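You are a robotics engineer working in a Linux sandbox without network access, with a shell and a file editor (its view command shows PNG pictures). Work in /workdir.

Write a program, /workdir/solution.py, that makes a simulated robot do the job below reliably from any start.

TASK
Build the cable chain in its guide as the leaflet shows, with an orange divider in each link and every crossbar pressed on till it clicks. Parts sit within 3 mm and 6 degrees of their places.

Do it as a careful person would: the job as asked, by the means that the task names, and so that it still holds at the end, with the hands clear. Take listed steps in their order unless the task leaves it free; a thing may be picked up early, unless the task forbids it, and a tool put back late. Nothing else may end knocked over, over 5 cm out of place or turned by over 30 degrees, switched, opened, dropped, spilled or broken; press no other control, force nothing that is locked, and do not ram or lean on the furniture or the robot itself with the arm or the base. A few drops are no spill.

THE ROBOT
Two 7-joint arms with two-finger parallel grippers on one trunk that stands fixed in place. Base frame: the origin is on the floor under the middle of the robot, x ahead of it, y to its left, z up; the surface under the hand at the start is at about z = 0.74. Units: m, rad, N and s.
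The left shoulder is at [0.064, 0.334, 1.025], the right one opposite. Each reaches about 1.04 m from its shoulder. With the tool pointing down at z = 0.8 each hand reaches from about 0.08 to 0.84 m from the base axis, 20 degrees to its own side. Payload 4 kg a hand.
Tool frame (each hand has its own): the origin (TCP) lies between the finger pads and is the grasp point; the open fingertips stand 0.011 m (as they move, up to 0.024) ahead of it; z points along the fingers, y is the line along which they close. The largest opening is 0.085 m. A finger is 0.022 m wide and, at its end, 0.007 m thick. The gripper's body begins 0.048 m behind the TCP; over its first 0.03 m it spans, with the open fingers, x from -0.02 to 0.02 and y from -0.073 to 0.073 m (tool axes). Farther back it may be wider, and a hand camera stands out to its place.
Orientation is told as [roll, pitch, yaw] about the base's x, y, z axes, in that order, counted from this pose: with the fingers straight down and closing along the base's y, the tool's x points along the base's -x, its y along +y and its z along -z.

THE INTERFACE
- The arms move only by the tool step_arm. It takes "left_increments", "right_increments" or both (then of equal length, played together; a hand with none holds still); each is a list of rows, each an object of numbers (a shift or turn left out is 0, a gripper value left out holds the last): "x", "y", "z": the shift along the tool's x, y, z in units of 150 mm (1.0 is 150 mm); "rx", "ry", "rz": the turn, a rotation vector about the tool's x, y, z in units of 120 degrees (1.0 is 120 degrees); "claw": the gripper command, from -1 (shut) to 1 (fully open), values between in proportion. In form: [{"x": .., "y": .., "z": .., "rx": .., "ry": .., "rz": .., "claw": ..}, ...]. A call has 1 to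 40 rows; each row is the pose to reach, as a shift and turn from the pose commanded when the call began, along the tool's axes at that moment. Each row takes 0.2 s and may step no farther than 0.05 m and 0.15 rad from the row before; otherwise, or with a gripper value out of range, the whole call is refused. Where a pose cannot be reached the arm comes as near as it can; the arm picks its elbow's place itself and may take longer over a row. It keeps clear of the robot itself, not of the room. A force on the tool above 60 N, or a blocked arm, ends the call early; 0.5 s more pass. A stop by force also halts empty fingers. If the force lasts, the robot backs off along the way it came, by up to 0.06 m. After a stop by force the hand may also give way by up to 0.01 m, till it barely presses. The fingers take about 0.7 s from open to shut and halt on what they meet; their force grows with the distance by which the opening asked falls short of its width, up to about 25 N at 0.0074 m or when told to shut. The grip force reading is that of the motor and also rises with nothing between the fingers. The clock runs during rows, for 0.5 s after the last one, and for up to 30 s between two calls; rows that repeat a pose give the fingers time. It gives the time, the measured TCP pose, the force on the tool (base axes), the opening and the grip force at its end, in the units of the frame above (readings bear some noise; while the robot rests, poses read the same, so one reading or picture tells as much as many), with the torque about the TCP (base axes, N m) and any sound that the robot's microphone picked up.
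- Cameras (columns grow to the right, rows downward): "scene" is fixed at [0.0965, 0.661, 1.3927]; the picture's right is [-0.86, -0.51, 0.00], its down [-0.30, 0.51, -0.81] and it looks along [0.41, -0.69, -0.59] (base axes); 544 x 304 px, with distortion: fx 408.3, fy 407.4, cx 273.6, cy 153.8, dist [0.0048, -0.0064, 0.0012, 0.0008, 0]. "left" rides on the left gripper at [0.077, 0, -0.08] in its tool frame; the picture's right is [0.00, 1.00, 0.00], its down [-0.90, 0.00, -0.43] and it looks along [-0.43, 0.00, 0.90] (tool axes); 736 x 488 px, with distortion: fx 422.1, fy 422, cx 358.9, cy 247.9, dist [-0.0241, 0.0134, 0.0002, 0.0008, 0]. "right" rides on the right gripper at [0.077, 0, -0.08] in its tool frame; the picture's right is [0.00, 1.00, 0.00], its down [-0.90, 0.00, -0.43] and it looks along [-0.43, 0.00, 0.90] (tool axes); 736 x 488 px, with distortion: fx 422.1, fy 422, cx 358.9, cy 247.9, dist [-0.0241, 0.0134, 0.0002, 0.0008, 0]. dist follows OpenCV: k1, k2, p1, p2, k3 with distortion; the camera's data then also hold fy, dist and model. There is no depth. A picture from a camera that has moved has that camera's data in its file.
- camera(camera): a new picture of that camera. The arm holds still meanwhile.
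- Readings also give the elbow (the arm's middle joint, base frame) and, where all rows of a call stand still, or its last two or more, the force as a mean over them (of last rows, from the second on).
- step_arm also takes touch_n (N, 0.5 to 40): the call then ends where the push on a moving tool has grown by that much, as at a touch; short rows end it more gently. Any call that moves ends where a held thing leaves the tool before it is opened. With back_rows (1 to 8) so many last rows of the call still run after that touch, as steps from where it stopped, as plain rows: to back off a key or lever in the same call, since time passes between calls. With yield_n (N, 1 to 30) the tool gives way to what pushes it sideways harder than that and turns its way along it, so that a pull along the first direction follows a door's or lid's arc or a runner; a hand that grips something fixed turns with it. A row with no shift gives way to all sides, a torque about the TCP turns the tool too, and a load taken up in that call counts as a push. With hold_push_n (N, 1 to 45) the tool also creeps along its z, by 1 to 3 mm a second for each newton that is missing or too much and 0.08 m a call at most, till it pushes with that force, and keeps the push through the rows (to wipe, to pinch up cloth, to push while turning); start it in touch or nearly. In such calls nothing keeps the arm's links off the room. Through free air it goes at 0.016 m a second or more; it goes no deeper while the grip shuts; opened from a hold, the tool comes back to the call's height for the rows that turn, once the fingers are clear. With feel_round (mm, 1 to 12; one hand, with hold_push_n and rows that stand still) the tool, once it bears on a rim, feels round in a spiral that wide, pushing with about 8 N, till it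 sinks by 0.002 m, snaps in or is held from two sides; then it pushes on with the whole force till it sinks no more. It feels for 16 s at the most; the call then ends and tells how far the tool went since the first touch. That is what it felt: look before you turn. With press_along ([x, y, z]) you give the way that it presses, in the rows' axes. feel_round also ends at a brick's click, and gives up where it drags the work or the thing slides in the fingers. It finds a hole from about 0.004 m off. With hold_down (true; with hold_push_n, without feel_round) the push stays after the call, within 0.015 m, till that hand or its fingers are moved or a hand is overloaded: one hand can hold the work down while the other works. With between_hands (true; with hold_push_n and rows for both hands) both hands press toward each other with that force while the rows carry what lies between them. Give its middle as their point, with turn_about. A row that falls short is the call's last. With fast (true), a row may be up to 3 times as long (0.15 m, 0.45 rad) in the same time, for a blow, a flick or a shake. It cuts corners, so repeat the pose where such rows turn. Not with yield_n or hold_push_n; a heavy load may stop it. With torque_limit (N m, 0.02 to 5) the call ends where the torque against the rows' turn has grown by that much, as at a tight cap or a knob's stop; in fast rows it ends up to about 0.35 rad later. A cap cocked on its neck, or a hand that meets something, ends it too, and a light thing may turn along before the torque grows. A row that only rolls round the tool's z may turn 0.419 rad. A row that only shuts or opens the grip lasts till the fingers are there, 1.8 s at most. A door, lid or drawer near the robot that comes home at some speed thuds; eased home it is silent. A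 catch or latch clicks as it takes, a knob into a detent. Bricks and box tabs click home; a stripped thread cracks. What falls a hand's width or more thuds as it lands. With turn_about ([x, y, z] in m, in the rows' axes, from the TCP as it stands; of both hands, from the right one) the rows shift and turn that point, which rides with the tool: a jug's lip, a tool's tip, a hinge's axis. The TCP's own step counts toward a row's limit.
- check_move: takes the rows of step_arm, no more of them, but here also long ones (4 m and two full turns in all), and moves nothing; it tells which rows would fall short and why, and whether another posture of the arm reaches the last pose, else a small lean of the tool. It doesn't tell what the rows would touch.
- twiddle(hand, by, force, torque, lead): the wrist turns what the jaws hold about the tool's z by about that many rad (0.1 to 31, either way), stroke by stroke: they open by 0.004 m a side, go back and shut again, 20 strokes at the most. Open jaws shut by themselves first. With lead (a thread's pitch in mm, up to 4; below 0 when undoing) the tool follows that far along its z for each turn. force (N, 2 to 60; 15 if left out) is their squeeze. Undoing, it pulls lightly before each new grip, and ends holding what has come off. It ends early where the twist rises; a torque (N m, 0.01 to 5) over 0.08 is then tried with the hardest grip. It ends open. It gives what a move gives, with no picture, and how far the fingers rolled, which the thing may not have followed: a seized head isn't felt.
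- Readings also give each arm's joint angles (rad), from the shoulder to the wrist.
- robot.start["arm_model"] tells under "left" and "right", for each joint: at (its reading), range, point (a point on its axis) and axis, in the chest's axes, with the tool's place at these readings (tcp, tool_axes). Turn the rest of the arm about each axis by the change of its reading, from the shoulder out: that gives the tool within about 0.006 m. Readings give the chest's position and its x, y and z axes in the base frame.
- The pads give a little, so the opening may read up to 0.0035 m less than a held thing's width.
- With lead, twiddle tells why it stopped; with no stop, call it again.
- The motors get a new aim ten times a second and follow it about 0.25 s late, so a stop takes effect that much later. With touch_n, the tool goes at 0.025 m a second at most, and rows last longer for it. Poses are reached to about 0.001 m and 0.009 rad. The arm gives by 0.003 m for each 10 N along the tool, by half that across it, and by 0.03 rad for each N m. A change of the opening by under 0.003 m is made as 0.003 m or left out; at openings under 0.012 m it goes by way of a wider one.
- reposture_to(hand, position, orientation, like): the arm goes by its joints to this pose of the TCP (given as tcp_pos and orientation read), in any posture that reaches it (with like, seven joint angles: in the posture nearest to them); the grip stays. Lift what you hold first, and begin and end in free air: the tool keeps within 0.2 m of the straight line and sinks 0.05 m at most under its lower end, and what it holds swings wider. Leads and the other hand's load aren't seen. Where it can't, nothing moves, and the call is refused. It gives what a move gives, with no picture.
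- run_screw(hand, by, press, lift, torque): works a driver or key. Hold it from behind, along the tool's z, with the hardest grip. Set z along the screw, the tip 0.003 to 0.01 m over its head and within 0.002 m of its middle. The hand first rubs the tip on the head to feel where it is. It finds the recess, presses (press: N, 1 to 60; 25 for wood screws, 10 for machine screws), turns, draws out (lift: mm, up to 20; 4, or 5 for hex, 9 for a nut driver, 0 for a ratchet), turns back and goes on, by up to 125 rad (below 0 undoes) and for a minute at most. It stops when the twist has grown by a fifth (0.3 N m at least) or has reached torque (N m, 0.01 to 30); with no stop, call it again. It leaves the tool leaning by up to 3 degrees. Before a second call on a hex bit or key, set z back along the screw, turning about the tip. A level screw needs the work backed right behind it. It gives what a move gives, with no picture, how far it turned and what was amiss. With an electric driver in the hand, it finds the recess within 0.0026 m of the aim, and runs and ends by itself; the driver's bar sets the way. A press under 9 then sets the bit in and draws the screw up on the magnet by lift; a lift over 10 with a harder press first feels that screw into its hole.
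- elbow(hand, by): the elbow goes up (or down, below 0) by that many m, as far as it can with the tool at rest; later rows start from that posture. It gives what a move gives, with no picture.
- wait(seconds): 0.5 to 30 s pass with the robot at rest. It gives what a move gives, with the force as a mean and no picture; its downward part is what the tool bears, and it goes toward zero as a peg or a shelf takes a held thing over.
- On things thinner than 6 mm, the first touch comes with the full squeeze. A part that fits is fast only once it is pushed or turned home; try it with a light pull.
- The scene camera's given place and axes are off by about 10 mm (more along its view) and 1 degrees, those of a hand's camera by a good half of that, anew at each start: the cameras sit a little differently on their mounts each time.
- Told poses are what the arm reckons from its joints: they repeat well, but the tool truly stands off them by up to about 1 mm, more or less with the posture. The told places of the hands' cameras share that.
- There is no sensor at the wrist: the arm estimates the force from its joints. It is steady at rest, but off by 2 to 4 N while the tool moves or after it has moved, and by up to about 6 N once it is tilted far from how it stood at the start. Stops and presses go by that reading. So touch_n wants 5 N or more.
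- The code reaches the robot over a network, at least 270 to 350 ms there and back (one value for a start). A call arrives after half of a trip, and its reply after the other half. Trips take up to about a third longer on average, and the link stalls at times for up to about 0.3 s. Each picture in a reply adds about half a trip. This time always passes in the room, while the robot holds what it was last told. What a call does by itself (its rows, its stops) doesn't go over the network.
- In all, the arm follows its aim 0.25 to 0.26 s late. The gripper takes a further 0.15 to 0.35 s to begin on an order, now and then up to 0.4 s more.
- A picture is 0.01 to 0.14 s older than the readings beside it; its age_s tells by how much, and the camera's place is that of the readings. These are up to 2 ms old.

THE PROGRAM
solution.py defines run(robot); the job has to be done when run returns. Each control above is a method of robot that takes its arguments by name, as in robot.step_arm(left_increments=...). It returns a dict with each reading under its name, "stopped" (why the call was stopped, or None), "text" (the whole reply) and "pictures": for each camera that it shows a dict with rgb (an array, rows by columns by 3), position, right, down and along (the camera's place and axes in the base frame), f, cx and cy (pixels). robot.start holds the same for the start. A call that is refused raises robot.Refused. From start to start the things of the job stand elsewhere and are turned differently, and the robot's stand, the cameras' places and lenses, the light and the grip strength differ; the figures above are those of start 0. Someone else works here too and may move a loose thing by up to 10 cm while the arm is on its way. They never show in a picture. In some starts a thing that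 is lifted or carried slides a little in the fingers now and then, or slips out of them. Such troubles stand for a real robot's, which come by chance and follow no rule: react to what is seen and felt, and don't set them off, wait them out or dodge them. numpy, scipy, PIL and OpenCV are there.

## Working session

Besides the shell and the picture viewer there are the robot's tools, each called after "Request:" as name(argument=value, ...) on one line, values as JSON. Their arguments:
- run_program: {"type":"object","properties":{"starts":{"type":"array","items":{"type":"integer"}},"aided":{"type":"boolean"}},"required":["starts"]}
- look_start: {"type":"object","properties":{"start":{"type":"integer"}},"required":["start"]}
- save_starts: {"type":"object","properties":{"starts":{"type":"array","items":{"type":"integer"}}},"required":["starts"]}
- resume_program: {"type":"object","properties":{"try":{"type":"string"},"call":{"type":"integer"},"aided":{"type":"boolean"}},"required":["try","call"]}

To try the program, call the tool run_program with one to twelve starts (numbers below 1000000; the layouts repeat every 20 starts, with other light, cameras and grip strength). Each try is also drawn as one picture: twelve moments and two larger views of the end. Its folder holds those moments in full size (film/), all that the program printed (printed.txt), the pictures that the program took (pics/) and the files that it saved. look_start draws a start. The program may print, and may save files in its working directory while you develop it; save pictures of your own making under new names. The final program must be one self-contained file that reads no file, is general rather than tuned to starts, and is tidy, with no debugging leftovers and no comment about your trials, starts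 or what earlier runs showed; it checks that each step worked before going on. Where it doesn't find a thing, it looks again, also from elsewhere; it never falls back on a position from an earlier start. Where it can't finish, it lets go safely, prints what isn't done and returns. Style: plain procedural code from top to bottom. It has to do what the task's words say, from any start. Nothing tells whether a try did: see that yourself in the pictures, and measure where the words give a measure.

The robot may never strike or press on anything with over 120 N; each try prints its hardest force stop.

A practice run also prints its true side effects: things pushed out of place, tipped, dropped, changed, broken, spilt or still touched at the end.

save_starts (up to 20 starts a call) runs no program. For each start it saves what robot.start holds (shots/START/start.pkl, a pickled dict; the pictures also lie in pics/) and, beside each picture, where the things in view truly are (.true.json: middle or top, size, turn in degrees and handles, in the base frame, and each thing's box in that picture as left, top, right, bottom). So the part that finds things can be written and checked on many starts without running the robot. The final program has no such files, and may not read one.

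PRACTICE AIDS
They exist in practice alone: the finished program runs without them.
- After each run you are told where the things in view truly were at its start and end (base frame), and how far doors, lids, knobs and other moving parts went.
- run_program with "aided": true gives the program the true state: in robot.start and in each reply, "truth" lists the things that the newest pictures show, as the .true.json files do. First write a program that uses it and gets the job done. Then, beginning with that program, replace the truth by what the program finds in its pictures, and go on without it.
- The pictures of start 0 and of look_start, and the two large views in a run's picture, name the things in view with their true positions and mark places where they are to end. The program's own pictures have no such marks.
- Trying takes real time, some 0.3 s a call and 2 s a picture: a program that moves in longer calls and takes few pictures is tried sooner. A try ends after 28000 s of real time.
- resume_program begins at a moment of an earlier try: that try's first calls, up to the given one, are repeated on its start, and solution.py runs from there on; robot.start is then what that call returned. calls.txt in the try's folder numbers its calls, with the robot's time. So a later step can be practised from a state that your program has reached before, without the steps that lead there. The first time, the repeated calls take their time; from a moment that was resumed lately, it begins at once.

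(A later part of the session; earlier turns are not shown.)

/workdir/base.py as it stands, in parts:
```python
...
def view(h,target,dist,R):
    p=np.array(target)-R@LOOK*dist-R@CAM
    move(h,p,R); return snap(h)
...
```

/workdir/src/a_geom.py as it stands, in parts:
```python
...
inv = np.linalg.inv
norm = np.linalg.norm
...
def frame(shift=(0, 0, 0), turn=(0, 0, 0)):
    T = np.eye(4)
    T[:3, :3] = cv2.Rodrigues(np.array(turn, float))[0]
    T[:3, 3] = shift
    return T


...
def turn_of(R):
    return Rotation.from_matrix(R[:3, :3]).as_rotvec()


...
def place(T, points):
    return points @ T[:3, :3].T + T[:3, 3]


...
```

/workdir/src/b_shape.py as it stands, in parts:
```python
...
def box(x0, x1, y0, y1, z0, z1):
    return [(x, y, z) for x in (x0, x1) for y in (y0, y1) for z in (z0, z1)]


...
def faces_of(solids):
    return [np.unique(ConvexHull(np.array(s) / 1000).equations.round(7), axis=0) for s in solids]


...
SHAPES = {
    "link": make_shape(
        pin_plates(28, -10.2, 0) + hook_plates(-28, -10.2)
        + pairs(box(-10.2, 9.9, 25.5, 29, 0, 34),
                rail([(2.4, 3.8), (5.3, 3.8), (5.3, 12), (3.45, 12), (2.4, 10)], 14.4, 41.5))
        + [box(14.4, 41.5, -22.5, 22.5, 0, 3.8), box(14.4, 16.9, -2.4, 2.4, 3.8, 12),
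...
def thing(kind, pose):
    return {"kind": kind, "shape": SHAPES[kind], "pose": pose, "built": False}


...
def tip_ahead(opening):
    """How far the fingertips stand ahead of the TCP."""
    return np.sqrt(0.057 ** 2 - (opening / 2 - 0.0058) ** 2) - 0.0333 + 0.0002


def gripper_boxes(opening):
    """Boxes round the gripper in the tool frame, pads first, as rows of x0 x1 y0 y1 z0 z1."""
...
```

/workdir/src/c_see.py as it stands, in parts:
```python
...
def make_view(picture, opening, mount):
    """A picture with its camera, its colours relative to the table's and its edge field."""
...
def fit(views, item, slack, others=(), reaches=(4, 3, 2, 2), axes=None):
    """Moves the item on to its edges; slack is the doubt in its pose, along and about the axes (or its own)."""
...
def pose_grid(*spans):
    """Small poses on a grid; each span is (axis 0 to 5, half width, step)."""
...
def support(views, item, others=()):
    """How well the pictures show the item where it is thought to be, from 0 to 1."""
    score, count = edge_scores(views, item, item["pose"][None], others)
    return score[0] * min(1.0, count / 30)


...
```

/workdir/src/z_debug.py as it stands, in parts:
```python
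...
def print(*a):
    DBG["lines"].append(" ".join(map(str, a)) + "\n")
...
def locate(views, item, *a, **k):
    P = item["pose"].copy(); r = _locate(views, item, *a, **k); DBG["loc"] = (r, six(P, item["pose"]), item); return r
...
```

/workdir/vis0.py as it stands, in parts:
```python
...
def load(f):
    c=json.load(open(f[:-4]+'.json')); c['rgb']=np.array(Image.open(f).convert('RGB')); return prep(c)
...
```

View /workdir/v/a.png

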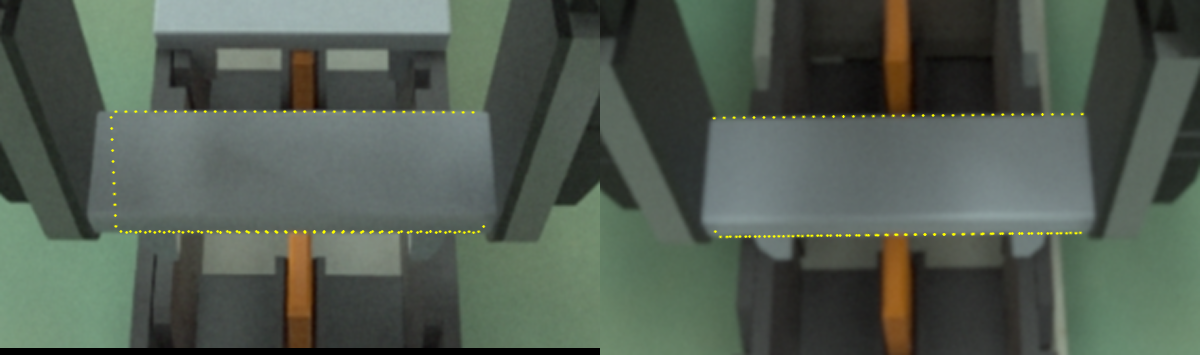

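```bash
cd /workdir && cat src/c_see.py
```

```text
# ---------------------------------------------------------------- pictures

def make_view(picture, opening, mount):
    """A picture with its camera, its colours relative to the table's and its edge field."""
    told = np.eye(4)
    axes = np.array([picture["right"], picture["down"], picture["along"]]).T
    told[:3, :3] = Rotation.from_matrix(axes).as_matrix()
    told[:3, 3] = picture["position"]
    view = {key: picture[key] for key in ("f", "fy", "cx", "cy", "dist")}
    view.update(tool=told @ inv(MOUNT), camera=told @ inv(MOUNT) @ mount)
    view["fingers"] = faces_of([box(*b) for b in 1000 * gripper_boxes(opening)[:6]])
    rgb = cv2.GaussianBlur(np.asarray(picture["rgb"], np.float32), (0, 0), 0.6)
    few = rgb[::4, ::4].reshape(-1, 3)
    green = (few[:, 1] + 20) / (few[:, 0] + few[:, 2] + 40)
    view["colour"] = rgb / np.maximum(np.median(few[green > np.percentile(green, 80)], axis=0), 5)
    view["image"] = np.sqrt(view["colour"] + 0.05).astype(np.float32)
    view["edges"] = edge_field(view["image"])
    view["clear"] = np.ones(rgb.shape[:2], np.float32)
    for b in gripper_boxes(opening)[:6]:
        corners = to_pixels(view, place(inv(mount), np.array(box(*b))))
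        cv2.fillConvexPoly(view["clear"], cv2.convexHull(corners.astype(np.int32)), 0)
    view["clear"] = cv2.erode(view["clear"], np.ones((11, 11)))
    return view


def in_orange(view, low=1.9, high=2.7):
    """The view with nothing left in it but how orange each pixel is, told by its ratio of red to blue."""
    colour = view["colour"] + 0.01
    image = np.dstack([np.interp(colour[..., 0] / colour[..., 2], (low, high), (0, 0.1))] * 3).astype(np.float32)
    return dict(view, image=image, edges=edge_field(image))


def edge_field(image):
    """Per pixel, the edge's strength (0 to 1) times cos and sin of twice its normal's angle."""
    gx = cv2.Sobel(image, cv2.CV_32F, 1, 0, scale=1 / 8)
    gy = cv2.Sobel(image, cv2.CV_32F, 0, 1, scale=1 / 8)
    xx, yy, xy = (gx * gx).sum(-1), (gy * gy).sum(-1), (gx * gy).sum(-1)
    return np.dstack([xx - yy, 2 * xy]) / (xx + yy + EDGE ** 2)[..., None]


def to_pixels(view, Q):
    z = np.maximum(Q[..., 2], 1e-3)
    x, y = Q[..., 0] / z, Q[..., 1] / z
    k1, k2, p1, p2, k3 = view["dist"]
    r = np.minimum(x * x + y * y, 2)
    gain = 1 + r * (k1 + r * (k2 + r * k3))
    return np.stack([view["f"] * (x * gain + 2 * p1 * x * y + p2 * (r + 2 * x * x)) + view["cx"],
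                     view["fy"] * (y * gain + p1 * (r + 2 * y * y) + 2 * p2 * x * y) + view["cy"]], -1)


def in_picture(view, uv, rim=5):
    return ((uv > rim) & (uv < np.array(view["image"].shape[1::-1]) - 1 - rim)).all(-1)


def sample(image, uv, how=cv2.INTER_LINEAR):
    return cv2.remap(image, uv.astype(np.float32), None, how, borderMode=cv2.BORDER_REPLICATE)


def hidden(faces, eye, points, grow=-3e-5):
    """Which points lie behind one of the solids as seen from the eye."""
    out = np.zeros(len(points), bool)
    for F in faces:
        rate = (points - eye) @ F[:, :3].T
        share = (grow - F[:, :3] @ eye - F[:, 3]) / np.where(np.abs(rate) < 1e-12, 1e-12, rate)
        out |= np.where(rate < 0, share, 0).max(1) < np.where(rate >= 0, share, 1).min(1).clip(None, 1)
    return out


def in_sight(view, item, points, others):
    """Indices of the item's points that the picture shows."""
    eye, world = view["camera"][:3, 3], place(item["pose"], points)
    shown = np.flatnonzero(in_picture(view, to_pixels(view, place(inv(view["camera"]), world))))
    screens = [(item["shape"]["faces"], item["pose"], -3e-5)]
    if item["kind"] not in ("pads", "divider ends"):
        screens.append((view["fingers"], view["tool"], 5e-4))
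    screens += [(o["shape"]["faces"], o["pose"], -3e-5) for o in others if o is not item
                and apart(o["pose"], item["pose"])[0] < o["shape"]["radius"] + item["shape"]["radius"] + 0.04]
    for faces, pose, grow in screens:
        if len(shown):
            back = inv(pose)
            shown = shown[~hidden(faces, place(back, eye), place(back, world[shown]), grow)]
    return shown


def outline(view, item, others):
    """Points and directions of the item's edges in the picture, a few pixels apart."""
    shape, local = item["shape"], inv(view["camera"]) @ item["pose"]
    stride = max(1, int(3.5 * norm(local[:3, 3]) / view["f"] / shape["step"] + 0.5))
    points, ways = shape["points"][::stride], shape["ways"][::stride]
    rays = points - inv(local)[:3, 3]
    sideways = np.abs((rays * ways).sum(1)) < 0.96 * norm(rays, axis=1)
    points, ways = points[sideways], ways[sideways]
    shown = in_sight(view, item, points, others)
    return points[shown], ways[shown]


def project(view, poses, points, ways):
    """Pixels and unit normals of edge points, for one pose or a stack of them."""
    local = inv(view["camera"]) @ poses
    turned = np.swapaxes(local[..., :3, :3], -1, -2)
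    Q = points @ turned + local[..., None, :3, 3]
    uv = to_pixels(view, Q)
    along = to_pixels(view, Q + 1e-3 * ways @ turned) - uv
    return uv, along[..., ::-1] * [1, -1] / (norm(along, axis=-1, keepdims=True) + 1e-9)


def edge_scores(views, item, poses, others=(), blur=0.7):
    """For each pose, how well the pictures' edges bear the item out, and how many points tell."""
    total, count = np.zeros(len(poses)), 0
    for view in views:
        points, ways = outline(view, item, others)
        if len(points) >= 8:
            uv, n = project(view, poses, points, ways)
            field = sample(cv2.GaussianBlur(view["edges"], (0, 0), blur), uv)
            agree = field[..., 0] * (n[..., 0] ** 2 - n[..., 1] ** 2) + field[..., 1] * 2 * n[..., 0] * n[..., 1]
            total += (agree * in_picture(view, uv, 0)).sum(1)
            count += len(points)
    return total / max(count, 1), count


def nearest_edges(view, uv, normals, reach):
    """Offsets along the normals to the likeliest edge within reach (pixels), and weights for them."""
    steps = np.arange(-reach - 1, reach + 1.01, 0.25)
    line = uv[:, None] + steps[:, None] * normals[:, None]
    along = (normals[:, ::-1] * [1, -1])[:, None]
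    profile = sum(sample(view["image"], line + k * along, cv2.INTER_CUBIC) for k in (-1.5, 0, 1.5)) / 3
    slope, steps = norm(profile[:, 4:] - profile[:, :-4], axis=-1), steps[3:-3]
    before, peak, after = slope[:, :-2], slope[:, 1:-1], slope[:, 2:]
    merit = ((peak >= before) & (peak > after)) * np.sqrt(peak) * np.exp(-0.5 * (steps / (0.6 * reach)) ** 2)
    best = np.arange(len(uv)), merit.argmax(1)
    bend = np.minimum(before[best] - 2 * peak[best] + after[best], -1e-9)
    offsets = steps[best[1]] + 0.125 * np.clip((before[best] - after[best]) / bend, -1, 1)
    return offsets, np.clip(peak[best] / EDGE - 0.4, 0, 1) * (merit[best] > 0)


def edge_terms(view, item, points, ways, reach):
    """Normal equations for the small move of the item that brings its outline on to the picture's edges."""
    if len(points) < 8:
        return np.zeros((6, 6)), np.zeros(6)
    uv, normals = project(view, item["pose"], points, ways)
    misfit, weights = nearest_edges(view, uv, normals, reach)
    weights = weights / (1 + (misfit / (0.3 * reach)) ** 2)
    local = inv(view["camera"]) @ item["pose"]
    Q = place(local, points)
    slopes = np.c_[normals, -(normals * Q[:, :2]).sum(1) / Q[:, 2]] * view["f"] / Q[:, 2:]
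    slopes = np.c_[slopes @ local[:3, :3], np.cross(points, slopes @ local[:3, :3])]
    return (slopes.T * weights) @ slopes, (slopes.T * weights) @ misfit


def fit(views, item, slack, others=(), reaches=(4, 3, 2, 2), axes=None):
    """Moves the item on to its edges; slack is the doubt in its pose, along and about the axes (or its own)."""
    first = item["pose"]
    twist = np.eye(6) if axes is None else adjoint(inv(axes) @ first)
    prior = twist.T @ np.diag(1 / np.array(slack) ** 2) @ twist
    seen = [(view, *outline(view, item, others)) for view in views]
    for reach in np.repeat(reaches, 2):
        off = inv(first) @ item["pose"]
        terms = [edge_terms(view, item, points, ways, reach) for view, points, ways in seen]
        change = np.linalg.solve(prior + sum(H for H, _ in terms),
                                 sum(g for _, g in terms) - prior @ np.r_[off[:3, 3], turn_of(off)])
        item["pose"] = item["pose"] @ frame(change[:3], change[3:])


def pose_grid(*spans):
    """Small poses on a grid; each span is (axis 0 to 5, half width, step)."""
    axes = [np.arange(-round(half / step), round(half / step) + 1) * step for _, half, step in spans]
    values = np.zeros((int(np.prod([len(a) for a in axes])), 6))
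    values[:, [span[0] for span in spans]] = np.stack(np.meshgrid(*axes), -1).reshape(len(values), -1)
    poses = np.tile(np.eye(4), (len(values), 1, 1))
    poses[:, :3, :3] = Rotation.from_rotvec(values[:, 3:]).as_matrix()
    poses[:, :3, 3] = values[:, :3]
    return poses


def search(views, item, spans, blur, others=()):
    """Moves the item to the pose of a grid round it that the edges bear out best."""
    poses = item["pose"] @ pose_grid(*spans)
    item["pose"] = poses[edge_scores(views, item, poses, others, blur)[0].argmax()]


def support(views, item, others=()):
    """How well the pictures show the item where it is thought to be, from 0 to 1."""
    score, count = edge_scores(views, item, item["pose"][None], others)
    return score[0] * min(1.0, count / 30)


def corner_shift(shape, A, B):
    """How far the corners of the shape's box lie apart between two poses."""
    corners = np.c_[shape["low"], shape["high"]].ravel()[CORNERS]
    return norm(place(A, corners) - place(B, corners), axis=1)


def distinct(shape, poses, count, by):
    """The first so many of the poses that differ by more than the given distance."""
    chosen = []
    for pose in poses:
        if len(chosen) < count and all(corner_shift(shape, pose, other).max() > by for other in chosen):
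            chosen.append(pose)
    return chosen


def locate(views, item, poses, slack, others=(), blur=2, axes=None):
    """Fits the item from its own pose and from the likeliest of the given ones; keeps the best and rates it."""
    likeliest = poses[np.argsort(-edge_scores(views, item, poses, others, blur)[0])[:150]]
    rated = []
    for pose in distinct(item["shape"], [item["pose"], *likeliest], 5, 0.002):
        trial = thing(item["kind"], pose)
        fit(views, trial, slack, others, axes=axes)
        moved = corner_shift(item["shape"], trial["pose"], item["pose"]).mean()
        rated.append((support(views, trial, others) - 3 * moved - 0.03 * bool(rated), trial["pose"]))
    score, item["pose"] = max(rated, key=lambda pair: pair[0])
    return score


def true_mount(views):
    """Where the camera truly sits in the tool frame, told by the open finger pads in its pictures."""
    views = [dict(view, camera=MOUNT, tool=np.eye(4)) for view in views]
    pads = thing("pads", np.eye(4))
    search(views[:3], pads, [(0, 0.018, 0.002), (1, 0.014, 0.002), (2, 0.028, 0.002)], 5)
    search(views[:3], pads, [(axis, 0.0024, 0.0004) for axis in range(3)], 1.5)
    fit(views, pads, [0.01] * 6, reaches=(5, 4, 3, 3))
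    return inv(pads["pose"]) @ MOUNT


def refined_mount(views, things):
    """The mount corrected so that one camera's views also agree on the things found; they are corrected too."""
    seen = [(view, item, *outline(view, item, things)) for view in views
            for item in things + [thing("pads", view["tool"])] if item["kind"] not in ("divider", "leaflet")]
    for reach in (4, 4, 3, 3, 2, 2):
        H, g = np.eye(6) / 0.01 ** 2, np.zeros(6)
        for view, item, points, ways in seen:
            terms, twist = edge_terms(view, item, points, ways, reach), adjoint(inv(item["pose"]) @ view["camera"])
            H, g = H + twist.T @ terms[0] @ twist, g - twist.T @ terms[1]
        change = np.linalg.solve(H, g)
        for view in views:
            view["camera"] = view["camera"] @ frame(change[:3], change[3:])
    return inv(views[0]["tool"]) @ views[0]["camera"]


# ---------------------------------------------------------------- finding things

# kind: yaws to try (from, to, step, in degrees) and the least support that counts
FINDING = {"guide": (-135, -45, 1, 0.4), "leaflet": (-135, -45, 1, 0.45), "rack": (0, 180, 1.5, 0.33),
           "link": (0, 360, 4, 0.34), "end bracket": (0, 360, 4, 0.38), "crossbar": (0, 180, 5, 0.48)}


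def map_points(z):
    x, y = np.meshgrid(np.arange(*MAP_X, CELL), np.arange(*MAP_Y, CELL))
    return np.dstack([x, y, np.full_like(x, TABLE + z)])


def laid_out(view, z):
    """Pixels of the map's points at a height over the table, and which of them the picture shows."""
    uv = to_pixels(view, place(inv(view["camera"]), map_points(z)))
    return uv, in_picture(view, uv) & (sample(view["clear"], uv) > 0.99)


def edge_maps(views):
    """For each of some heights, the spectrum of the mean edge field of the pictures laid out on that plane."""
    maps = []
    for z in LAYERS:
        total, count = 0, 0.3
        for view in views:
            uv, shown = laid_out(view, z)
            fine = edge_field(sample(view["image"], cv2.resize(uv, None, fx=2, fy=2)))
            total = total + cv2.resize(fine, shown.shape[::-1], interpolation=cv2.INTER_AREA) * shown[..., None]
            count = count + shown
        maps.append(fft.fft2(((total[..., 0] + 1j * total[..., 1]) / count).astype(np.complex64)))
    return maps


def guesses(maps, kind, yaws, count, nearest):
    """The poses on the table, beyond x = nearest, at which the kind's level edges match the maps best."""
    shape = SHAPES[kind]
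    points, ways = shape["points"], shape["ways"]
    eyes = [np.array([np.cos(a), np.sin(a), 2.0]) for a in np.arange(8) * np.pi / 4 + 0.3]
    weights = np.mean([~hidden(shape["faces"], eye, points) for eye in eyes], axis=0) * (np.abs(ways[:, 2]) < 0.1)
    middle = (shape["low"] + shape["high"]) / 2 * [1, 1, 0]
    spots = (points - middle) @ [1, 1j, 0] / CELL
    normals = -(ways @ [1, 1j, 0]) ** 2 * weights
    best, best_yaw = np.zeros(maps[0].shape), np.zeros(maps[0].shape)
    for yaw in yaws:
        turned, spectrum = spots * np.exp(1j * yaw), 0
        for z, layer in zip(LAYERS, maps):
            near = np.abs(points[:, 2] - z) < 0.004
            if near.any():
                stamp = np.zeros(layer.shape, np.complex64)
                where = np.rint(turned.imag[near]).astype(int), np.rint(turned.real[near]).astype(int)
                np.add.at(stamp, where, normals[near] * np.exp(2j * yaw))
                spectrum = spectrum + layer * fft.fft2(stamp).conj()
        score = fft.ifft2(spectrum).real
        best_yaw[score > best] = yaw
        best = np.maximum(best, score)
    best[:, np.arange(*MAP_X, CELL) < nearest] = 0
    peaks = np.argwhere(best == cv2.dilate(best, np.ones((5, 5))))
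    peaks = peaks[np.argsort(-best[tuple(peaks.T)])[:count]]
    return [flat(MAP_X[0] + CELL * j, MAP_Y[0] + CELL * i, TABLE, best_yaw[i, j]) @ frame(-middle)
            for i, j in peaks]


def looks_right(views, item, others=()):
    """Whether the item's surface has the colour of its kind in the pictures."""
    skin = item["shape"]["skin"][::len(item["shape"]["skin"]) // 300 + 1]
    found = [np.ones((1, 3))]
    for view in views:
        points = place(inv(view["camera"]) @ item["pose"], skin[in_sight(view, item, skin, others)])
        if len(points):
            found.append(sample(view["colour"], to_pixels(view, points)[None])[0])
    red, green, blue = np.median(np.vstack(found), axis=0)
    return {"link": green < 0.75 and red < 1.5 * green, "crossbar": green > 0.6 and blue > 1.19 * green,
            "end bracket": red < 1.4 * green, "divider": red > (2.3 if "rack" in item else 1.5) * blue,
            "rack": red > 1.35 * green, "guide": green > 1, "leaflet": green > 1}[item["kind"]]


def overlap(one, other):
    """Whether two things would take up the same room."""
    if apart(one["pose"], other["pose"])[0] > one["shape"]["radius"] + other["shape"]["radius"]:
        return False
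    for a, b in ((one, other), (other, one)):
        local = place(inv(b["pose"]) @ a["pose"], a["shape"]["skin"])
        if ((local > b["shape"]["low"] + 0.002) & (local < b["shape"]["high"] - 0.002)).all(1).mean() > 0.15:
            return True
    return False


def find(views, maps, kind, count, known, nearest):
    """Up to so many things of a kind that stand on the table, clear of the known ones."""
    first, last, step, least = FINDING[kind]
    rated = []
    for pose in guesses(maps, kind, np.radians(np.arange(first, last, step)), 2 * count + 8, nearest):
        item = thing(kind, pose)
        if not any(overlap(item, other) for other in known):
            if kind == "leaflet":
                search(views, item, [(0, 0.024, 0.004), (1, 0.01, 0.002), (5, 0.02, 0.01)], 1.5)
            fit(views, item, ON_TABLE, known, reaches=(4, 3, 2))
            if looks_right(views, item, known):
                rated.append((support(views, item, known), item))
    found = []
    for score, item in sorted(rated, key=lambda pair: -pair[0]):
        if score > least and len(found) < count and not any(overlap(item, other) for other in found):
            found.append(item)
    return found


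def green_map(views):
    """Where on the map most of the pictures show the table's green."""
    ayes, count = 0, 0
    for view in views:
        uv, shown = laid_out(view, 0)
        red, green, blue = np.moveaxis(sample(cv2.blur(view["colour"], (3, 3)), uv), -1, 0)
        ayes = ayes + shown * (red + blue < 2.22 * green) * (red < 1.2 * green)
        count = count + shown
    return ayes > 0.5 * count


def table_bounds(views):
    """The table's near edge (x) and the wall that ends it on the right (y), from where its green ends."""
    table, x, y = green_map(views), np.arange(*MAP_X, CELL), np.arange(*MAP_Y, CELL)
    near = x[np.argmax(table[np.abs(y) < 0.35].mean(0) > 0.5)]
    rows = table[:, (x > near) & (x < near + 0.3)].mean(1) > 0.5
    return near, y[np.argmax(rows)]


def clutter(views, things):
    """The spots (x, y) that show neither the bare table nor one of the things."""
    spots = map_points(0)[cv2.dilate(green_map(views).astype(np.uint8), np.ones((3, 3))) == 0, :2]
    skins = np.vstack([place(item["pose"], item["shape"]["skin"])[:, :2] for item in things])
    return spots[cKDTree(skins).query(spots)[0] > 0.03]
```

```bash
cd /workdir && cat src/b_shape.py
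```

```text
# ---------------------------------------------------------------- shapes

def box(x0, x1, y0, y1, z0, z1):
    return [(x, y, z) for x in (x0, x1) for y in (y0, y1) for z in (z0, z1)]


def plate(profile, y0, y1):
    return [(x, y, z) for x, z in profile for y in (y0, y1)]


def rail(profile, x0, x1):
    return [(x, y, z) for y, z in profile for x in (x0, x1)]


def pairs(*solids):
    return [s for solid in solids for s in (solid, [(x, -y, z) for x, y, z in solid])]


def hook_plates(slot, back):
    """Both side plates with a slot open downward at x = slot, reaching back to x = back."""
    a, b = slot - 4.2, slot + 4.2
    nose = [(a, 5), (a - 3.2, 0), (a - 6, 0), (a - 10.5, 7), (a - 11.8, 17), (a - 10.5, 27),
            (a - 5.1, 33.4), (a, 33.4)]
    body = [(b, 5), (b + 3, 0), (back, 0), (back, 33.4), (b, 33.4)]
    return pairs(plate(nose, 26, 29), box(a, b, 26, 29, 21, 33.4), plate(body, 26, 29))


def pin_plates(pin, back, z):
    """Both inner plates with their pins at x = pin, standing at height z."""
    side = [(back, 0), (pin + 10.3, 0), (pin + 14, 5), (pin + 16, 17), (pin + 14, 29),
            (pin + 10.3, 34), (back, 34)]
    stud = [(pin + 3.5 * np.cos(a), 17 + 3.5 * np.sin(a)) for a in np.arange(16) * np.pi / 8]
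    solids = pairs(plate(side, 22.5, 25.5), plate(stud, 25.5, 28.5))
    return [[(x, y, h + z) for x, y, h in solid] for solid in solids]


def faces_of(solids):
    return [np.unique(ConvexHull(np.array(s) / 1000).equations.round(7), axis=0) for s in solids]


def make_shape(solids, step=0.002):
    """Faces, points along the sharp edges and points over the surface of a union of convex solids."""
    faces, points, ways, skin = faces_of(solids), [], [], []
    for solid in solids:
        corners = np.array(solid) / 1000
        hull = ConvexHull(corners)
        for i, triangle in enumerate(hull.simplices):
            for k, other in enumerate(hull.neighbors[i]):
                if other > i and hull.equations[i, :3] @ hull.equations[other, :3] < 0.9:
                    a, b = corners[np.delete(triangle, k)]
                    count = int(norm(b - a) / step)
                    points += [a + (b - a) * (n + 0.5) / count for n in range(count)]
                    ways += [(b - a) / norm(b - a)] * count
            a, b, c = corners[triangle]
            count = int(max(norm(b - a), norm(c - a)) / step) + 1
            u, v = np.mgrid[:count + 1, :count + 1].reshape(2, -1, 1) / count
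            skin.append((a + u * (b - a) + v * (c - a))[(u + v).ravel() < 1.001])
    points, ways, skin = np.array(points), np.array(ways), np.vstack(skin)
    across = np.cross(ways, [0.31, 0.57, 0.76])
    across /= norm(across, axis=1)[:, None]
    angles = (np.arange(36) * np.pi / 18 + 0.01)[:, None, None]
    ring = points + 1e-4 * (np.cos(angles) * across + np.sin(angles) * np.cross(ways, across))
    filled = np.any([(ring @ F[:, :3].T + F[:, 3]).max(-1) < 1e-6 for F in faces], axis=0).mean(0)
    once = np.sort(np.unique((points / 3e-4).round(), axis=0, return_index=True)[1])
    sharp = once[(filled[once] < 0.44) | ((filled[once] > 0.6) & (filled[once] < 0.9))]
    skin = skin[np.unique((skin / (1.5 * step)).round(), axis=0, return_index=True)[1]]
    corners = np.vstack(solids) / 1000
    return {"faces": faces, "points": points[sharp], "ways": ways[sharp], "skin": skin, "step": step,
            "solids": [np.array(solid) / 1000 for solid in solids], "hull": corners[ConvexHull(corners).vertices],
            "middle": skin.mean(0), "low": corners.min(0), "high": corners.max(0),
            "radius": norm(corners, axis=1).max()}


def line_shape(lines, step=0.001):
    """A shape that is known only by some edges."""
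    points, ways = [], []
    for a, b in np.array(lines) / 1000:
        count = int(norm(b - a) / step)
        points += [a + (b - a) * (n + 0.5) / count for n in range(count)]
        ways += [(b - a) / norm(b - a)] * count
    return {"points": np.array(points), "ways": np.array(ways), "step": step}


PAD_LINES = [[(-10.97, 42.73, -22), (-10.98, 42.77, 5)], [(-7, 42.7, 10.44), (6, 42.7, 10.45)],
             [(10.98, 44.22, -25), (10.94, 44.27, 5)], [(10.97, 49.36, -25), (10.93, 49.39, 5)],
             [(10.8, 44.5, 7.45), (10.8, 48.6, 7.45)], [(11.15, 45, -27.17), (11.15, 48.7, -27.17)]]
DIVIDER = [(-8.5, 0), (8.5, 0), (10, 1.5), (10, 28.5), (8.5, 30), (-8.5, 30), (-10, 28.5), (-10, 1.5)]
SHAPES = {
    "link": make_shape(
        pin_plates(28, -10.2, 0) + hook_plates(-28, -10.2)
        + pairs(box(-10.2, 9.9, 25.5, 29, 0, 34),
                rail([(2.4, 3.8), (5.3, 3.8), (5.3, 12), (3.45, 12), (2.4, 10)], 14.4, 41.5))
        + [box(14.4, 41.5, -22.5, 22.5, 0, 3.8), box(14.4, 16.9, -2.4, 2.4, 3.8, 12),
           box(39, 41.5, -2.4, 2.4, 3.8, 12)]),
    "end bracket": make_shape(
        hook_plates(-22, -4) + [box(-4, 1, -29, 29, 0, 34), box(1, 38, -29, 29, 0, 3)]),
    "divider": make_shape([plate(DIVIDER, -2, 2)], 0.001),
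    "divider ends": dict(make_shape([plate(DIVIDER, -2, 2)], 0.001), **line_shape(
        4 * [[(x, -1.01, z), (x, 1.01, z)] for x, z in DIVIDER if z in (1.5, 30)]
        + pairs([(10, 2, 1.5), (10, 2, 7.5)], [(-10, 2, 1.5), (-10, 2, 7.5)]))),
    "crossbar": make_shape(
        [box(-9, 9, -29, 29, 10, 14)]
        + pairs(rail([(17.7, 0), (20, 0), (22.2, 4), (22.2, 10), (17.7, 10)], -8, 8)), 0.0015),
    "guide": make_shape(
        pin_plates(0, -18.5, 4) + pairs(rail([(30, 4), (34, 4), (34, 11), (32, 11), (30, 7.5)], -50, 360))
        + [box(-28, -18.5, -29, 29, 4, 38), box(-50, 360, -34, 34, 0, 4)]),
    "rack": make_shape(
        [box(-20, 20, -100, 100, 0, 8)]
        + [box(-20, 20, 42 * k + y, 42 * k + y + 5.7, 8, 16) for k in range(-2, 3) for y in (-8.5, 2.8)]),
    "pads": dict(line_shape(pairs(*PAD_LINES)), faces=[], radius=0.06),
    "leaflet": make_shape([rail([(0, 0), (0.9, 0), (148.9, 265), (148, 265)], -210, 210)], 0.006),
}


def thing(kind, pose):
    return {"kind": kind, "shape": SHAPES[kind], "pose": pose, "built": False}


def of_kind(things, kind):
    return [item for item in things if item["kind"] == kind]


def middle_of(item):
    return place(item["pose"], item["shape"]["middle"])


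def foot(shape, pose):
    """Height of the shape's lowest point."""
    return place(pose, shape["hull"])[:, 2].min()


def on_table(shape, turned, x, y):
    """The pose that is turned like the given one and touches the table, with the shape's middle over x, y."""
    pose = frame((x, y, 0) - place(turned, shape["middle"])) @ turned
    return raised(pose, TABLE - foot(shape, pose))


def settled(shape, pose):
    """The pose turned the way in which the shape comes to rest when it is let go on the table."""
    ways = np.array([(0, 0, 0)] + [(np.cos(a), np.sin(a), 0) for a in np.radians(np.arange(360))])
    for step in (0.02, 0.005, 0.001):
        ups = Rotation.from_rotvec(step * ways).as_matrix()[:, 2]
        while best := (ups @ pose[:3, :3] @ (shape["hull"] - shape["middle"]).T).min(1).argmax():
            pose = frame(turn=step * ways[best]) @ pose
    return pose


def tip_ahead(opening):
    """How far the fingertips stand ahead of the TCP."""
    return np.sqrt(0.057 ** 2 - (opening / 2 - 0.0058) ** 2) - 0.0333 + 0.0002


def gripper_boxes(opening):
    """Boxes round the gripper in the tool frame, pads first, as rows of x0 x1 y0 y1 z0 z1."""
    w, tip = 500 * opening, 1000 * tip_ahead(opening)
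    finger = [(-11, 11, w, w + 6.5, tip - 37.5, tip), (-7.5, 7.5, w + 6.5, w + 12, tip - 37.5, tip - 6),
              (-15, 15, w - 8, w + 31, -50, tip - 37.5)]
    sides = [b for x0, x1, y0, y1, z0, z1 in finger
             for b in ((x0, x1, y0, y1, z0, z1), (x0, x1, -y1, -y0, z0, z1))]
    half = max(w + 31, 68)
    body = [(-14, 14, -half, half, -86, -45), (-20, 20, -42, 42, -95, -45), (-36, 36, -36, 36, -200, -88),
            (-56, 95, -18, 18, -122, -76), (36, 76, -44, 44, -162, -130)]
    return np.array(sides + body) / 1000
```

```bash
cd /workdir && cat > t22.py <<'EOF'
from lib import *
# collect in-hand pictures
D=[]
for f in sorted(glob.glob('runs/0[12]*/log.pkl')):
    try: L=pickle.load(open(f,'rb'))
    except Exception: continue
    for d in L:
        for x in d.get('notes',[]):
            if x[0]=='held' and len(x)>3:
                e={k:d[k] for k in ('pic','opening','mount','truth','n')}; e.update(kind=x[1],est=x[2],grasp=x[3],name=f[5:-8]); D.append(e)
pickle.dump(D,open('v/held.pkl','wb'))
from collections import Counter
print(Counter((e['kind'],bool(e['truth'])) for e in D))
EOF
python t22.py; ls -la v/held.pkl; df -h /workdir | tail -1; free -g | head -2
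```

```text
Counter({('link', True): 102, ('divider ends', True): 49, ('link', False): 44, ('divider ends', False): 39, ('crossbar', True): 37, ('crossbar', False): 37, ('end bracket', True): 16, ('end bracket', False): 8, ('divider', True): 1})
-rw-r--r-- 1 agent agent 359572309 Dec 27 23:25 v/held.pkl
/dev/vda        252G  7.3G   74G   9% /
               total        used        free      shared  buff/cache   available
Mem:               3           0           0           0           2           3
```

```bash
cd /workdir && cat > t23.py <<'EOF'
from lib import *
np.set_printoptions(precision=1,suppress=True,linewidth=200)
D=pickle.load(open('v/held.pkl','rb'))
N={'link':'chain link','crossbar':'crossbar','end bracket':'end bracket'}
def six(A,B):
    E=inv(A)@B; return np.r_[E[:3,3]*1000,np.degrees(turn_of(E))]
def est(view,kind,grasp,wide):
    held=thing(kind,view["tool"]@inv(grasp))
    if wide: view=dict(view,fingers=faces_of([box(*b) for b in 1000*gripper_boxes(0.058+wide)[:6]]))
    pads = view["tool"] @ frame((0, 0, tip_ahead(0.058) - 0.008))
    slides = frame((0, 0, 0.006)) @ pose_grid((0, 0.008, 0.001), (2, 0.01, 0.001), (4, 0.48, 0.04))
    slack = [0.002, 0.001, 0.0005, 0.004, 0.015, 0.004]
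    nom=thing(kind,held['pose']); fit([view],nom,slack,axes=pads)
    s=locate([view], held, pads @ slides @ inv(pads) @ held["pose"], slack, axes=pads)
    return held,support([view],held),support([view],nom)
if __name__=='__main__':
  for e in D:
    if e['kind']!=sys.argv[1]: continue
    v=make_view(e['pic'],e['opening'],e['mount']); nom=v['tool']@inv(e['grasp']); out=[]; big=False
    sh=SHAPES[e['kind']]; mid=(sh['low']+sh['high'])/2
    t=min([t for t in e['truth'] or [] if t['name']==N[e['kind']]],key=lambda t:norm(place(nom,mid)-t['centre']),default=None)
    for wide in (0,0.002):
        h,s,s0=est(v,e['kind'],e['grasp'],wide); d=six(nom,h['pose'])
        err=(place(h['pose'],mid)-t['centre'])*1000 if t else ''
        big|=abs(d[4])>2 or norm(d[:3])>2.5
        out.append(f'{d[[0,1,2,4]]} {s:.2f}/{s0:.2f} {err}')
    if big or (t and t['tilt']>1) or len(sys.argv)>2: print(e['name'],e['n'],' | '.join(out),t and t['tilt'])
EOF
python t23.py crossbar all
```

```text
013_start0 71 [-0.4  0.   0.6 -0.2] 0.69/0.69 [ 0.3 -0.2  0.6] | [ 0.3 -0.1 -0.3 -0.8] 0.72/0.72 [ 0.2 -0.8 -0.3] 0
013_start0 73 [-1.  -0.1  0.2  2.1] 0.58/0.58 [0.1 0.2 0.2] | [-0.  -0.  -0.6  1.7] 0.62/0.62 [ 0.   1.  -0.6] 0
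013_start0 87 [ 0.  -0.1  0.5  0.3] 0.69/0.69 [0.6 0.6 0.7] | [-0.8  0.  -0.4  1. ] 0.71/0.71 [ 0.5 -0.2 -0.2] 0
013_start0 123 [ 0.1 -0.9 -0.3 -0. ] 0.79/0.79 [ 0.9  0.8 -0.8] | [ 0.1 -1.  -0.2 -0. ] 0.80/0.80 [ 1.   0.8 -0.7] 0
013_start0 125 [-0.3 -0.1  0.4  0.3] 0.67/0.67 [0.7 0.7 0.5] | [-1.1  0.1 -0.5  0.9] 0.70/0.70 [ 0.6 -0.  -0.3] 0
013_start12 35 [  8.9   0.2  -4.7 -27.6] 0.74/0.64 [-0.1 -6.6 -5.5] | [ 0.5  0.  -0.5 -1. ] 0.69/0.69 [-0.2 -1.4 -0.5] 0
013_start12 48 [-0.3  0.1  0.5 -0.1] 0.64/0.64 [ 0.1 -0.4  0.1] | [-1.2 -0.  -0.4  0.7] 0.67/0.67 [ 0.2 -1.2 -0.9] 0
013_start12 61 [ 0.7  0.   0.6 -0.2] 0.64/0.64 [ 0.  -0.3  0.7] | [-0.3 -0.  -0.5  0.6] 0.67/0.67 [ 0.1 -1.2 -0.4] 0
013_start12 74 [ 0.3  0.1  0.7 -0.8] 0.59/0.59 [ 0.1 -1.   0.9] | [-0.6 -0.   0.2 -0.5] 0.63/0.63 [ 0.1 -0.2  0.4] 0
013_start12 76 [ 0.1  1.4 -0.8  0. ] 0.84/0.80 [-1.8 -0.4 -0.5] | [ 0.2  1.2 -2.9  0. ] 0.74/0.70 [-1.9 -0.3 -2.5] 0
013_start12 78 [ 0.7  0.1  0.4 -0.5] 0.60/0.60 [ 0.  -0.5  0.2] | [-0.   0.  -0.4  0.1] 0.64/0.64 [ 0.1 -1.1 -0.6] 0
013_start6 35 [ 1.5 -0.1  0.6 -0.5] 0.55/0.55 [ 0.8 -1.2  0.6] | [ 0.9  0.1 -0.3 -0.5] 0.61/0.51 [ 0.6 -1.8 -0.3] 0
013_start6 48 [ 0.3 -0.1  0.3  0.3] 0.60/0.60 [ 0.3 -0.3  1.3] | [-0.5  0.  -0.6  0.8] 0.65/0.65 [ 0.2 -1.1  0.4] 0
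013_start6 50 [0.6 0.  0.6 0.2] 0.67/0.67 [ 0.1 -0.9  1.1] | [-0.1  0.1 -0.2  0.7] 0.71/0.71 [-0.  -1.6  0.3] 0
013_start6 52 [0.2 0.  0.8 0.5] 0.68/0.68 [ 0.6 -1.1  0.9] | [-0.6  0.2 -0.   1. ] 0.71/0.71 [ 0.5 -1.9  0.1] 0
013_start6 54 [-1.4 -0.5 -1.1  1.7] 0.45/0.37 [ 0.8 -3.5 -0.6] | [ 0.1  0.  -0.3  1.3] 0.51/0.44 [ 0.3 -2.   0.2] 0
013_start8 47 [-4.6 -0.  -0.7 22.9] 0.80/0.69 [-0.4 -2.2 -1.1] | [ 0.2 -0.  -0.8  0.3] 0.72/0.72 [-0.4 -0.1 -0.6] 0
015_start1000 35 [ 0.4 -0.   0.2 -0. ] 0.66/0.66  | [ 1.2 -0.1 -0.8 -0.7] 0.70/0.70  None
015_start1000 37 [0.  0.  0.1 1. ] 0.53/0.53  | [ 1.   0.  -0.7 -0. ] 0.58/0.58  None
015_start1000 39 [ 0.  -0.1  0.2 -0.1] 0.64/0.64  | [-0.9  0.  -0.8  0.5] 0.68/0.68  None
015_start1000 41 [ 0.2 -0.1  0.3  0.3] 0.66/0.66  | [-0.7  0.1 -0.5  0.8] 0.70/0.70  None
015_start1000 43 [-0.4 -0.  -0.1  0.3] 0.57/0.57  | [-0.  -0.1 -0.8  0.2] 0.65/0.65  None
015_start1002 47 [-0.3  0.   0.4 -1.5] 0.65/0.65  | [-1.1 -0.1 -0.4 -1.1] 0.69/0.69  None
015_start1002 49 [0.7 0.  0.6 0.1] 0.68/0.68  | [-0.3 -0.1 -0.5  0.8] 0.72/0.72  None
015_start1002 51 [ 0.5  0.   0.4 -0.1] 0.48/0.48  | [-0.4 -0.1 -0.4  0.3] 0.55/0.55  None
015_start1002 65 [-0.3  0.8 -0.3  0. ] 0.62/0.62  | [-0.2  0.8 -0.3  0. ] 0.72/0.72  None
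015_start1002 67 [-0.6 -0.1  0.5 -0.2] 0.67/0.67  | [ 0.3  0.  -0.6 -0.9] 0.71/0.71  None
015_start1004 35 [-4.8 -0.  -0.7 23. ] 0.79/0.70  | [ 0.4  0.  -0.1  0.2] 0.74/0.74  None
015_start1004 37 [ 0.9 -0.1  0.6  0.2] 0.65/0.65  | [ 0.1  0.1 -0.4  0.8] 0.71/0.71  None
015_start1004 39 [ 0.2 -0.1  0.5 -0.1] 0.62/0.62  | [-0.7  0.1 -0.5  0.5] 0.66/0.66  None
015_start1004 41 [-0.1 -3.2 -0.   0. ] 0.70/0.49  | [-0.1 -3.  -2.7  0. ] 0.71/0.60  None
015_start1004 43 [ 0.6 -0.1  0.6  0.3] 0.64/0.64  | [-0.2  0.1 -0.3  0.7] 0.68/0.68  None
015_start1007 47 [-0.4  0.1 -0.8  0.1] 0.63/0.63  | [-1.4  0.  -2.2  0.3] 0.69/0.64  None
015_start1007 49 [-0.4  0.1 -0.7  0.2] 0.60/0.60  | [-1.1  0.1 -1.5  0.6] 0.63/0.63  None
015_start1007 51 [-0.3  0.1 -1.3 -0.1] 0.58/0.58  | [-1.9  0.1 -2.9  1. ] 0.65/0.60  None
015_start1007 53 [-0.7  0.3 -1.7  0.7] 0.64/0.53  | [-0.4  0.1 -1.6 -0.4] 0.68/0.55  None
015_start1007 55 [-1.2 -0.3 -1.5  1.1] 0.55/0.47  | [-0.7  0.1 -1.3  0.2] 0.60/0.52  None
015_start1009 35 [0.7 0.  0.4 0.2] 0.69/0.69  | [-0.1  0.1 -0.7  0.9] 0.73/0.73  None
015_start1009 37 [ 0.8 -0.1  0.4 -0.2] 0.58/0.58  | [-0.1  0.  -0.5  0.3] 0.64/0.64  None
015_start1009 39 [ 0.1 -0.   0.4 -0.1] 0.60/0.60  | [-0.8  0.  -0.5  0.4] 0.65/0.65  None
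015_start1009 41 [-1.6 -0.5 -0.8  1.5] 0.61/0.57  | [-0.9  0.  -0.2  1.2] 0.65/0.65  None
015_start1009 43 [ 0.  -0.2  0.1 -0. ] 0.66/0.66  | [ 0.  -0.5 -0.1 -0. ] 0.69/0.69  None
015_start1009 45 [ 0.2  0.1  0.1 -0.5] 0.66/0.66  | [-0.5  0.1 -0.6 -0.1] 0.71/0.71  None
015_start1010 35 [ 0.5  0.   0.  -0.2] 0.65/0.65  | [-0.4  0.  -0.9  0.4] 0.68/0.68  None
015_start1010 37 [ 0.4 -0.   0.4  0.1] 0.67/0.67  | [-0.5  0.  -0.6  0.6] 0.70/0.70  None
015_start1010 39 [ 0.6 -0.   0.  -0.3] 0.67/0.67  | [-0.2 -0.  -0.9  0.3] 0.70/0.70  None
015_start1010 41 [-0.1  0.   0.1 -0.2] 0.66/0.66  | [-1.   0.1 -0.8  0.4] 0.70/0.70  None
015_start1010 43 [-0.1  0.   0.  -0.1] 0.63/0.63  | [-0.8  0.1 -0.6  0.3] 0.68/0.68  None
015_start1011 35 [ 1.2  0.4 -1.2  0.9] 0.46/0.41  | [ 1.1  0.2 -0.9  0.2] 0.49/0.49  None
015_start1011 37 [0.3 0.1 0.3 0. ] 0.62/0.62  | [-0.6 -0.  -0.7  0.7] 0.66/0.66  None
015_start1011 39 [0.5 0.  0.2 0.2] 0.66/0.66  | [-0.4 -0.1 -0.8  0.8] 0.71/0.71  None
015_start1011 41 [ 0.4  0.   0.3 -1.3] 0.66/0.66  | [-0.7 -0.  -0.4 -1. ] 0.69/0.69  None
015_start1011 43 [-0.2  0.7 -0.2  0. ] 0.74/0.74  | [ 0.1  0.6 -0.3 -0. ] 0.72/0.72  None
015_start1011 45 [-0.5  0.  -0.1  0.3] 0.62/0.62  | [ 0.2  0.  -0.9 -0.1] 0.67/0.67  None
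025_start81 47 [  4.8   0.   -0.7 -20.7] 0.81/0.71 [ 0.2 -3.1 -0.8] | [ 0.5  0.  -0.7 -0.3] 0.77/0.77 [ 0.2 -1.2 -0.3] 0
025_start81 49 [-3.8 -0.   0.5 20.6] 0.77/0.66 [ 0.1 -2.9  0.4] | [-3.6  0.  -0.3 18.2] 0.75/0.71 [ 0.  -2.9 -0.4] 0
025_start81 51 [-7.9  0.5 -3.6 27.8] 0.73/0.68 [-0.4 -6.3 -3.4] | [-0.2 -0.  -0.7  0.5] 0.72/0.72 [ 0.1 -1.8  0.3] 1
025_start81 69 [-0.   0.2 -0.7  1.1] 0.70/0.53 [-0.2 -1.5 -0.2] | [ 0.  -0.  -0.8  0.7] 0.74/0.57 [-0.  -1.5 -0.3] 0
025_start81 99 [ 0.6  0.   0.  -0.2] 0.60/0.60 [ 0.1 -1.4 -0.3] | [ 0.1  0.  -0.6  0.2] 0.64/0.64 [ 0.1 -1.9 -0.9] 0
025_start82 47 [-0.4 -0.   0.1  2.3] 0.64/0.64 [ 0.3 -0.1  0.9] | [ 0.5  0.  -0.8  1.9] 0.67/0.67 [ 0.2  0.7 -0. ] 0
025_start82 49 [ 0.3 -0.   0.3  0.1] 0.66/0.66 [-0.7 -0.4  0.5] | [-0.4  0.1 -0.6  0.6] 0.71/0.71 [-0.8 -1.1 -0.4] 0
025_start82 51 [ 0.3  0.  -0.6  0.2] 0.66/0.54 [ 0.2 -0.3 -0.5] | [-0.2  0.2 -1.1  0.5] 0.71/0.58 [ 0.1 -0.7 -1.1] 0
025_start82 53 [  5.    0.   -1.1 -20.9] 0.70/0.57 [ 0.4  2.6 -1.5] | [  5.    0.1  -1.1 -20.8] 0.69/0.63 [ 0.3  2.6 -1.5] 0
025_start82 56 [-0.1  0.1 -1.   0.2] 0.60/0.52 [ 0.  -0.8 -1. ] | [ 0.  -0.1 -1.2  0.1] 0.66/0.57 [-0.2 -0.9 -1.1] 0
025_start85 94 [ 0.1  0.1  1.  -0.5] 0.73/0.73 [0.6 0.5 0.9] | [ 0.7  0.   0.1 -1.1] 0.75/0.75 [ 0.6  0.  -0. ] 0
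025_start85 96 [0.4 0.1 0.4 0. ] 0.71/0.71 [-0.4  1.1  1. ] | [-0.4  0.  -0.5  0.7] 0.73/0.73 [-0.4  0.4  0.1] 0
025_start85 98 [ 0.2 -0.   0.9  0.3] 0.71/0.71 [-0.5  1.1  0.7] | [-0.5  0.   0.   1. ] 0.72/0.72 [-0.5  0.5 -0.2] 0
025_start85 100 [ 11.   -0.8  -6.2 -28.8] 0.56/0.45 [ 0.7  9.1 -7.7] | [ 0.3  0.1  0.2 -0.2] 0.51/0.51 [-0.2  1.7 -0.5] 0
025_start93 78 [ 0.4  0.  -0.1  0.2] 0.65/0.65 [0.8 0.7 1.6] | [-1.2 -0.  -2.2  1.9] 0.71/0.68 [ 0.9 -0.8 -0.5] 0
025_start93 80 [-0.   0.   0.7  0.5] 0.71/0.71 [0.8 0.4 1.4] | [ 0.6  0.  -0.4 -0.1] 0.75/0.75 [ 0.8 -0.2  0.3] 0
025_start93 82 [ 0.9 -0.1  0.5 -0. ] 0.59/0.59 [0.5 0.5 0.6] | [ 0.2 -0.  -0.3  0.4] 0.64/0.64 [ 0.5 -0.2 -0.3] 0
025_start93 84 [  8.    0.1  -3.  -27.6] 0.72/0.65 [ 0.6 -4.5 -3.8] | [ 0.5  0.  -0.3 -0.8] 0.70/0.70 [ 0.6 -0.1 -0.3] 0
025_start93 101 [ 0.4  0.1  0.1 -1.1] 0.59/0.59 [ 0.5 -0.5  0.6] | [-0.2  0.  -0.3 -1. ] 0.64/0.64 [0.4 0.  0.2] 0
025_start93 120 [-0.6  0.  -0.2  0.3] 0.57/0.57 [ 0.4  0.6 -0. ] | [-0.1  0.1 -0.8 -0.1] 0.63/0.63 [ 0.4  0.1 -0.6] 0
```

```bash
cd /workdir && python t23.py link; python t23.py "end bracket"
```

```text
013_start0 31 [-0.9 -0.  -0.2  2.2] 0.61/0.61 [0.  0.5 0.8] | [-0.9 -0.  -0.2  2.2] 0.61/0.61 [0.  0.5 0.8] 2
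014_start46 37 [-0.2  0.  -0.4  1.6] 0.60/0.60 [ 0.  -0.5  0.8] | [-0.2  0.  -0.4  1.6] 0.59/0.59 [ 0.  -0.5  0.7] 2
015_start1002 33 [-3.2 -0.2 -3.7 11.7] 0.58/0.24  | [-3.2 -0.2 -3.8 11.7] 0.57/0.24  None
015_start1007 29 [-0.5 -0.  -1.6  3.1] 0.58/0.58  | [-0.5 -0.  -1.6  3.1] 0.57/0.57  None
015_start1010 17 [-1.1 -0.  -0.7  3.5] 0.61/0.61  | [-1.1 -0.  -0.7  3.5] 0.60/0.60  None
015_start1013 13 [-0.5  0.1 -0.7  2.7] 0.62/0.62  | [-0.5  0.1 -0.7  2.6] 0.60/0.60  None
017_start53 25 [-1.1 -0.2 -2.1  3.3] 0.51/0.38 [-0.7  0.4  0.8] | [-1.1 -0.2 -2.1  3.3] 0.50/0.38 [-0.7  0.4  0.8] 3
018_start65 42 [-1.9  0.  -3.4  5.4] 0.56/0.33 [-0.4 -1.1 -0.2] | [-1.9  0.  -3.5  5.5] 0.54/0.32 [-0.4 -1.1 -0.2] 5
025_start81 14 [-0.6  0.1 -0.3  2.7] 0.63/0.63 [ 0.4 -0.4  1.2] | [-0.6  0.  -0.4  2.7] 0.61/0.61 [ 0.4 -0.4  1.2] 3
025_start81 20 [-4.1 -0.4 -8.7 13. ] 0.58/0.18 [ 0.2 -0.8  0.9] | [-4.1 -0.4 -8.7 13. ] 0.57/0.18 [ 0.2 -0.8  0.9] 13
011_start0 48 [-1.4 -0.1 -3.3  4.4] 0.66/0.36 [-1.   0.1  0. ] | [-1.4 -0.1 -3.4  4.2] 0.68/0.39 [-1.   0.2 -0.1] 4
```

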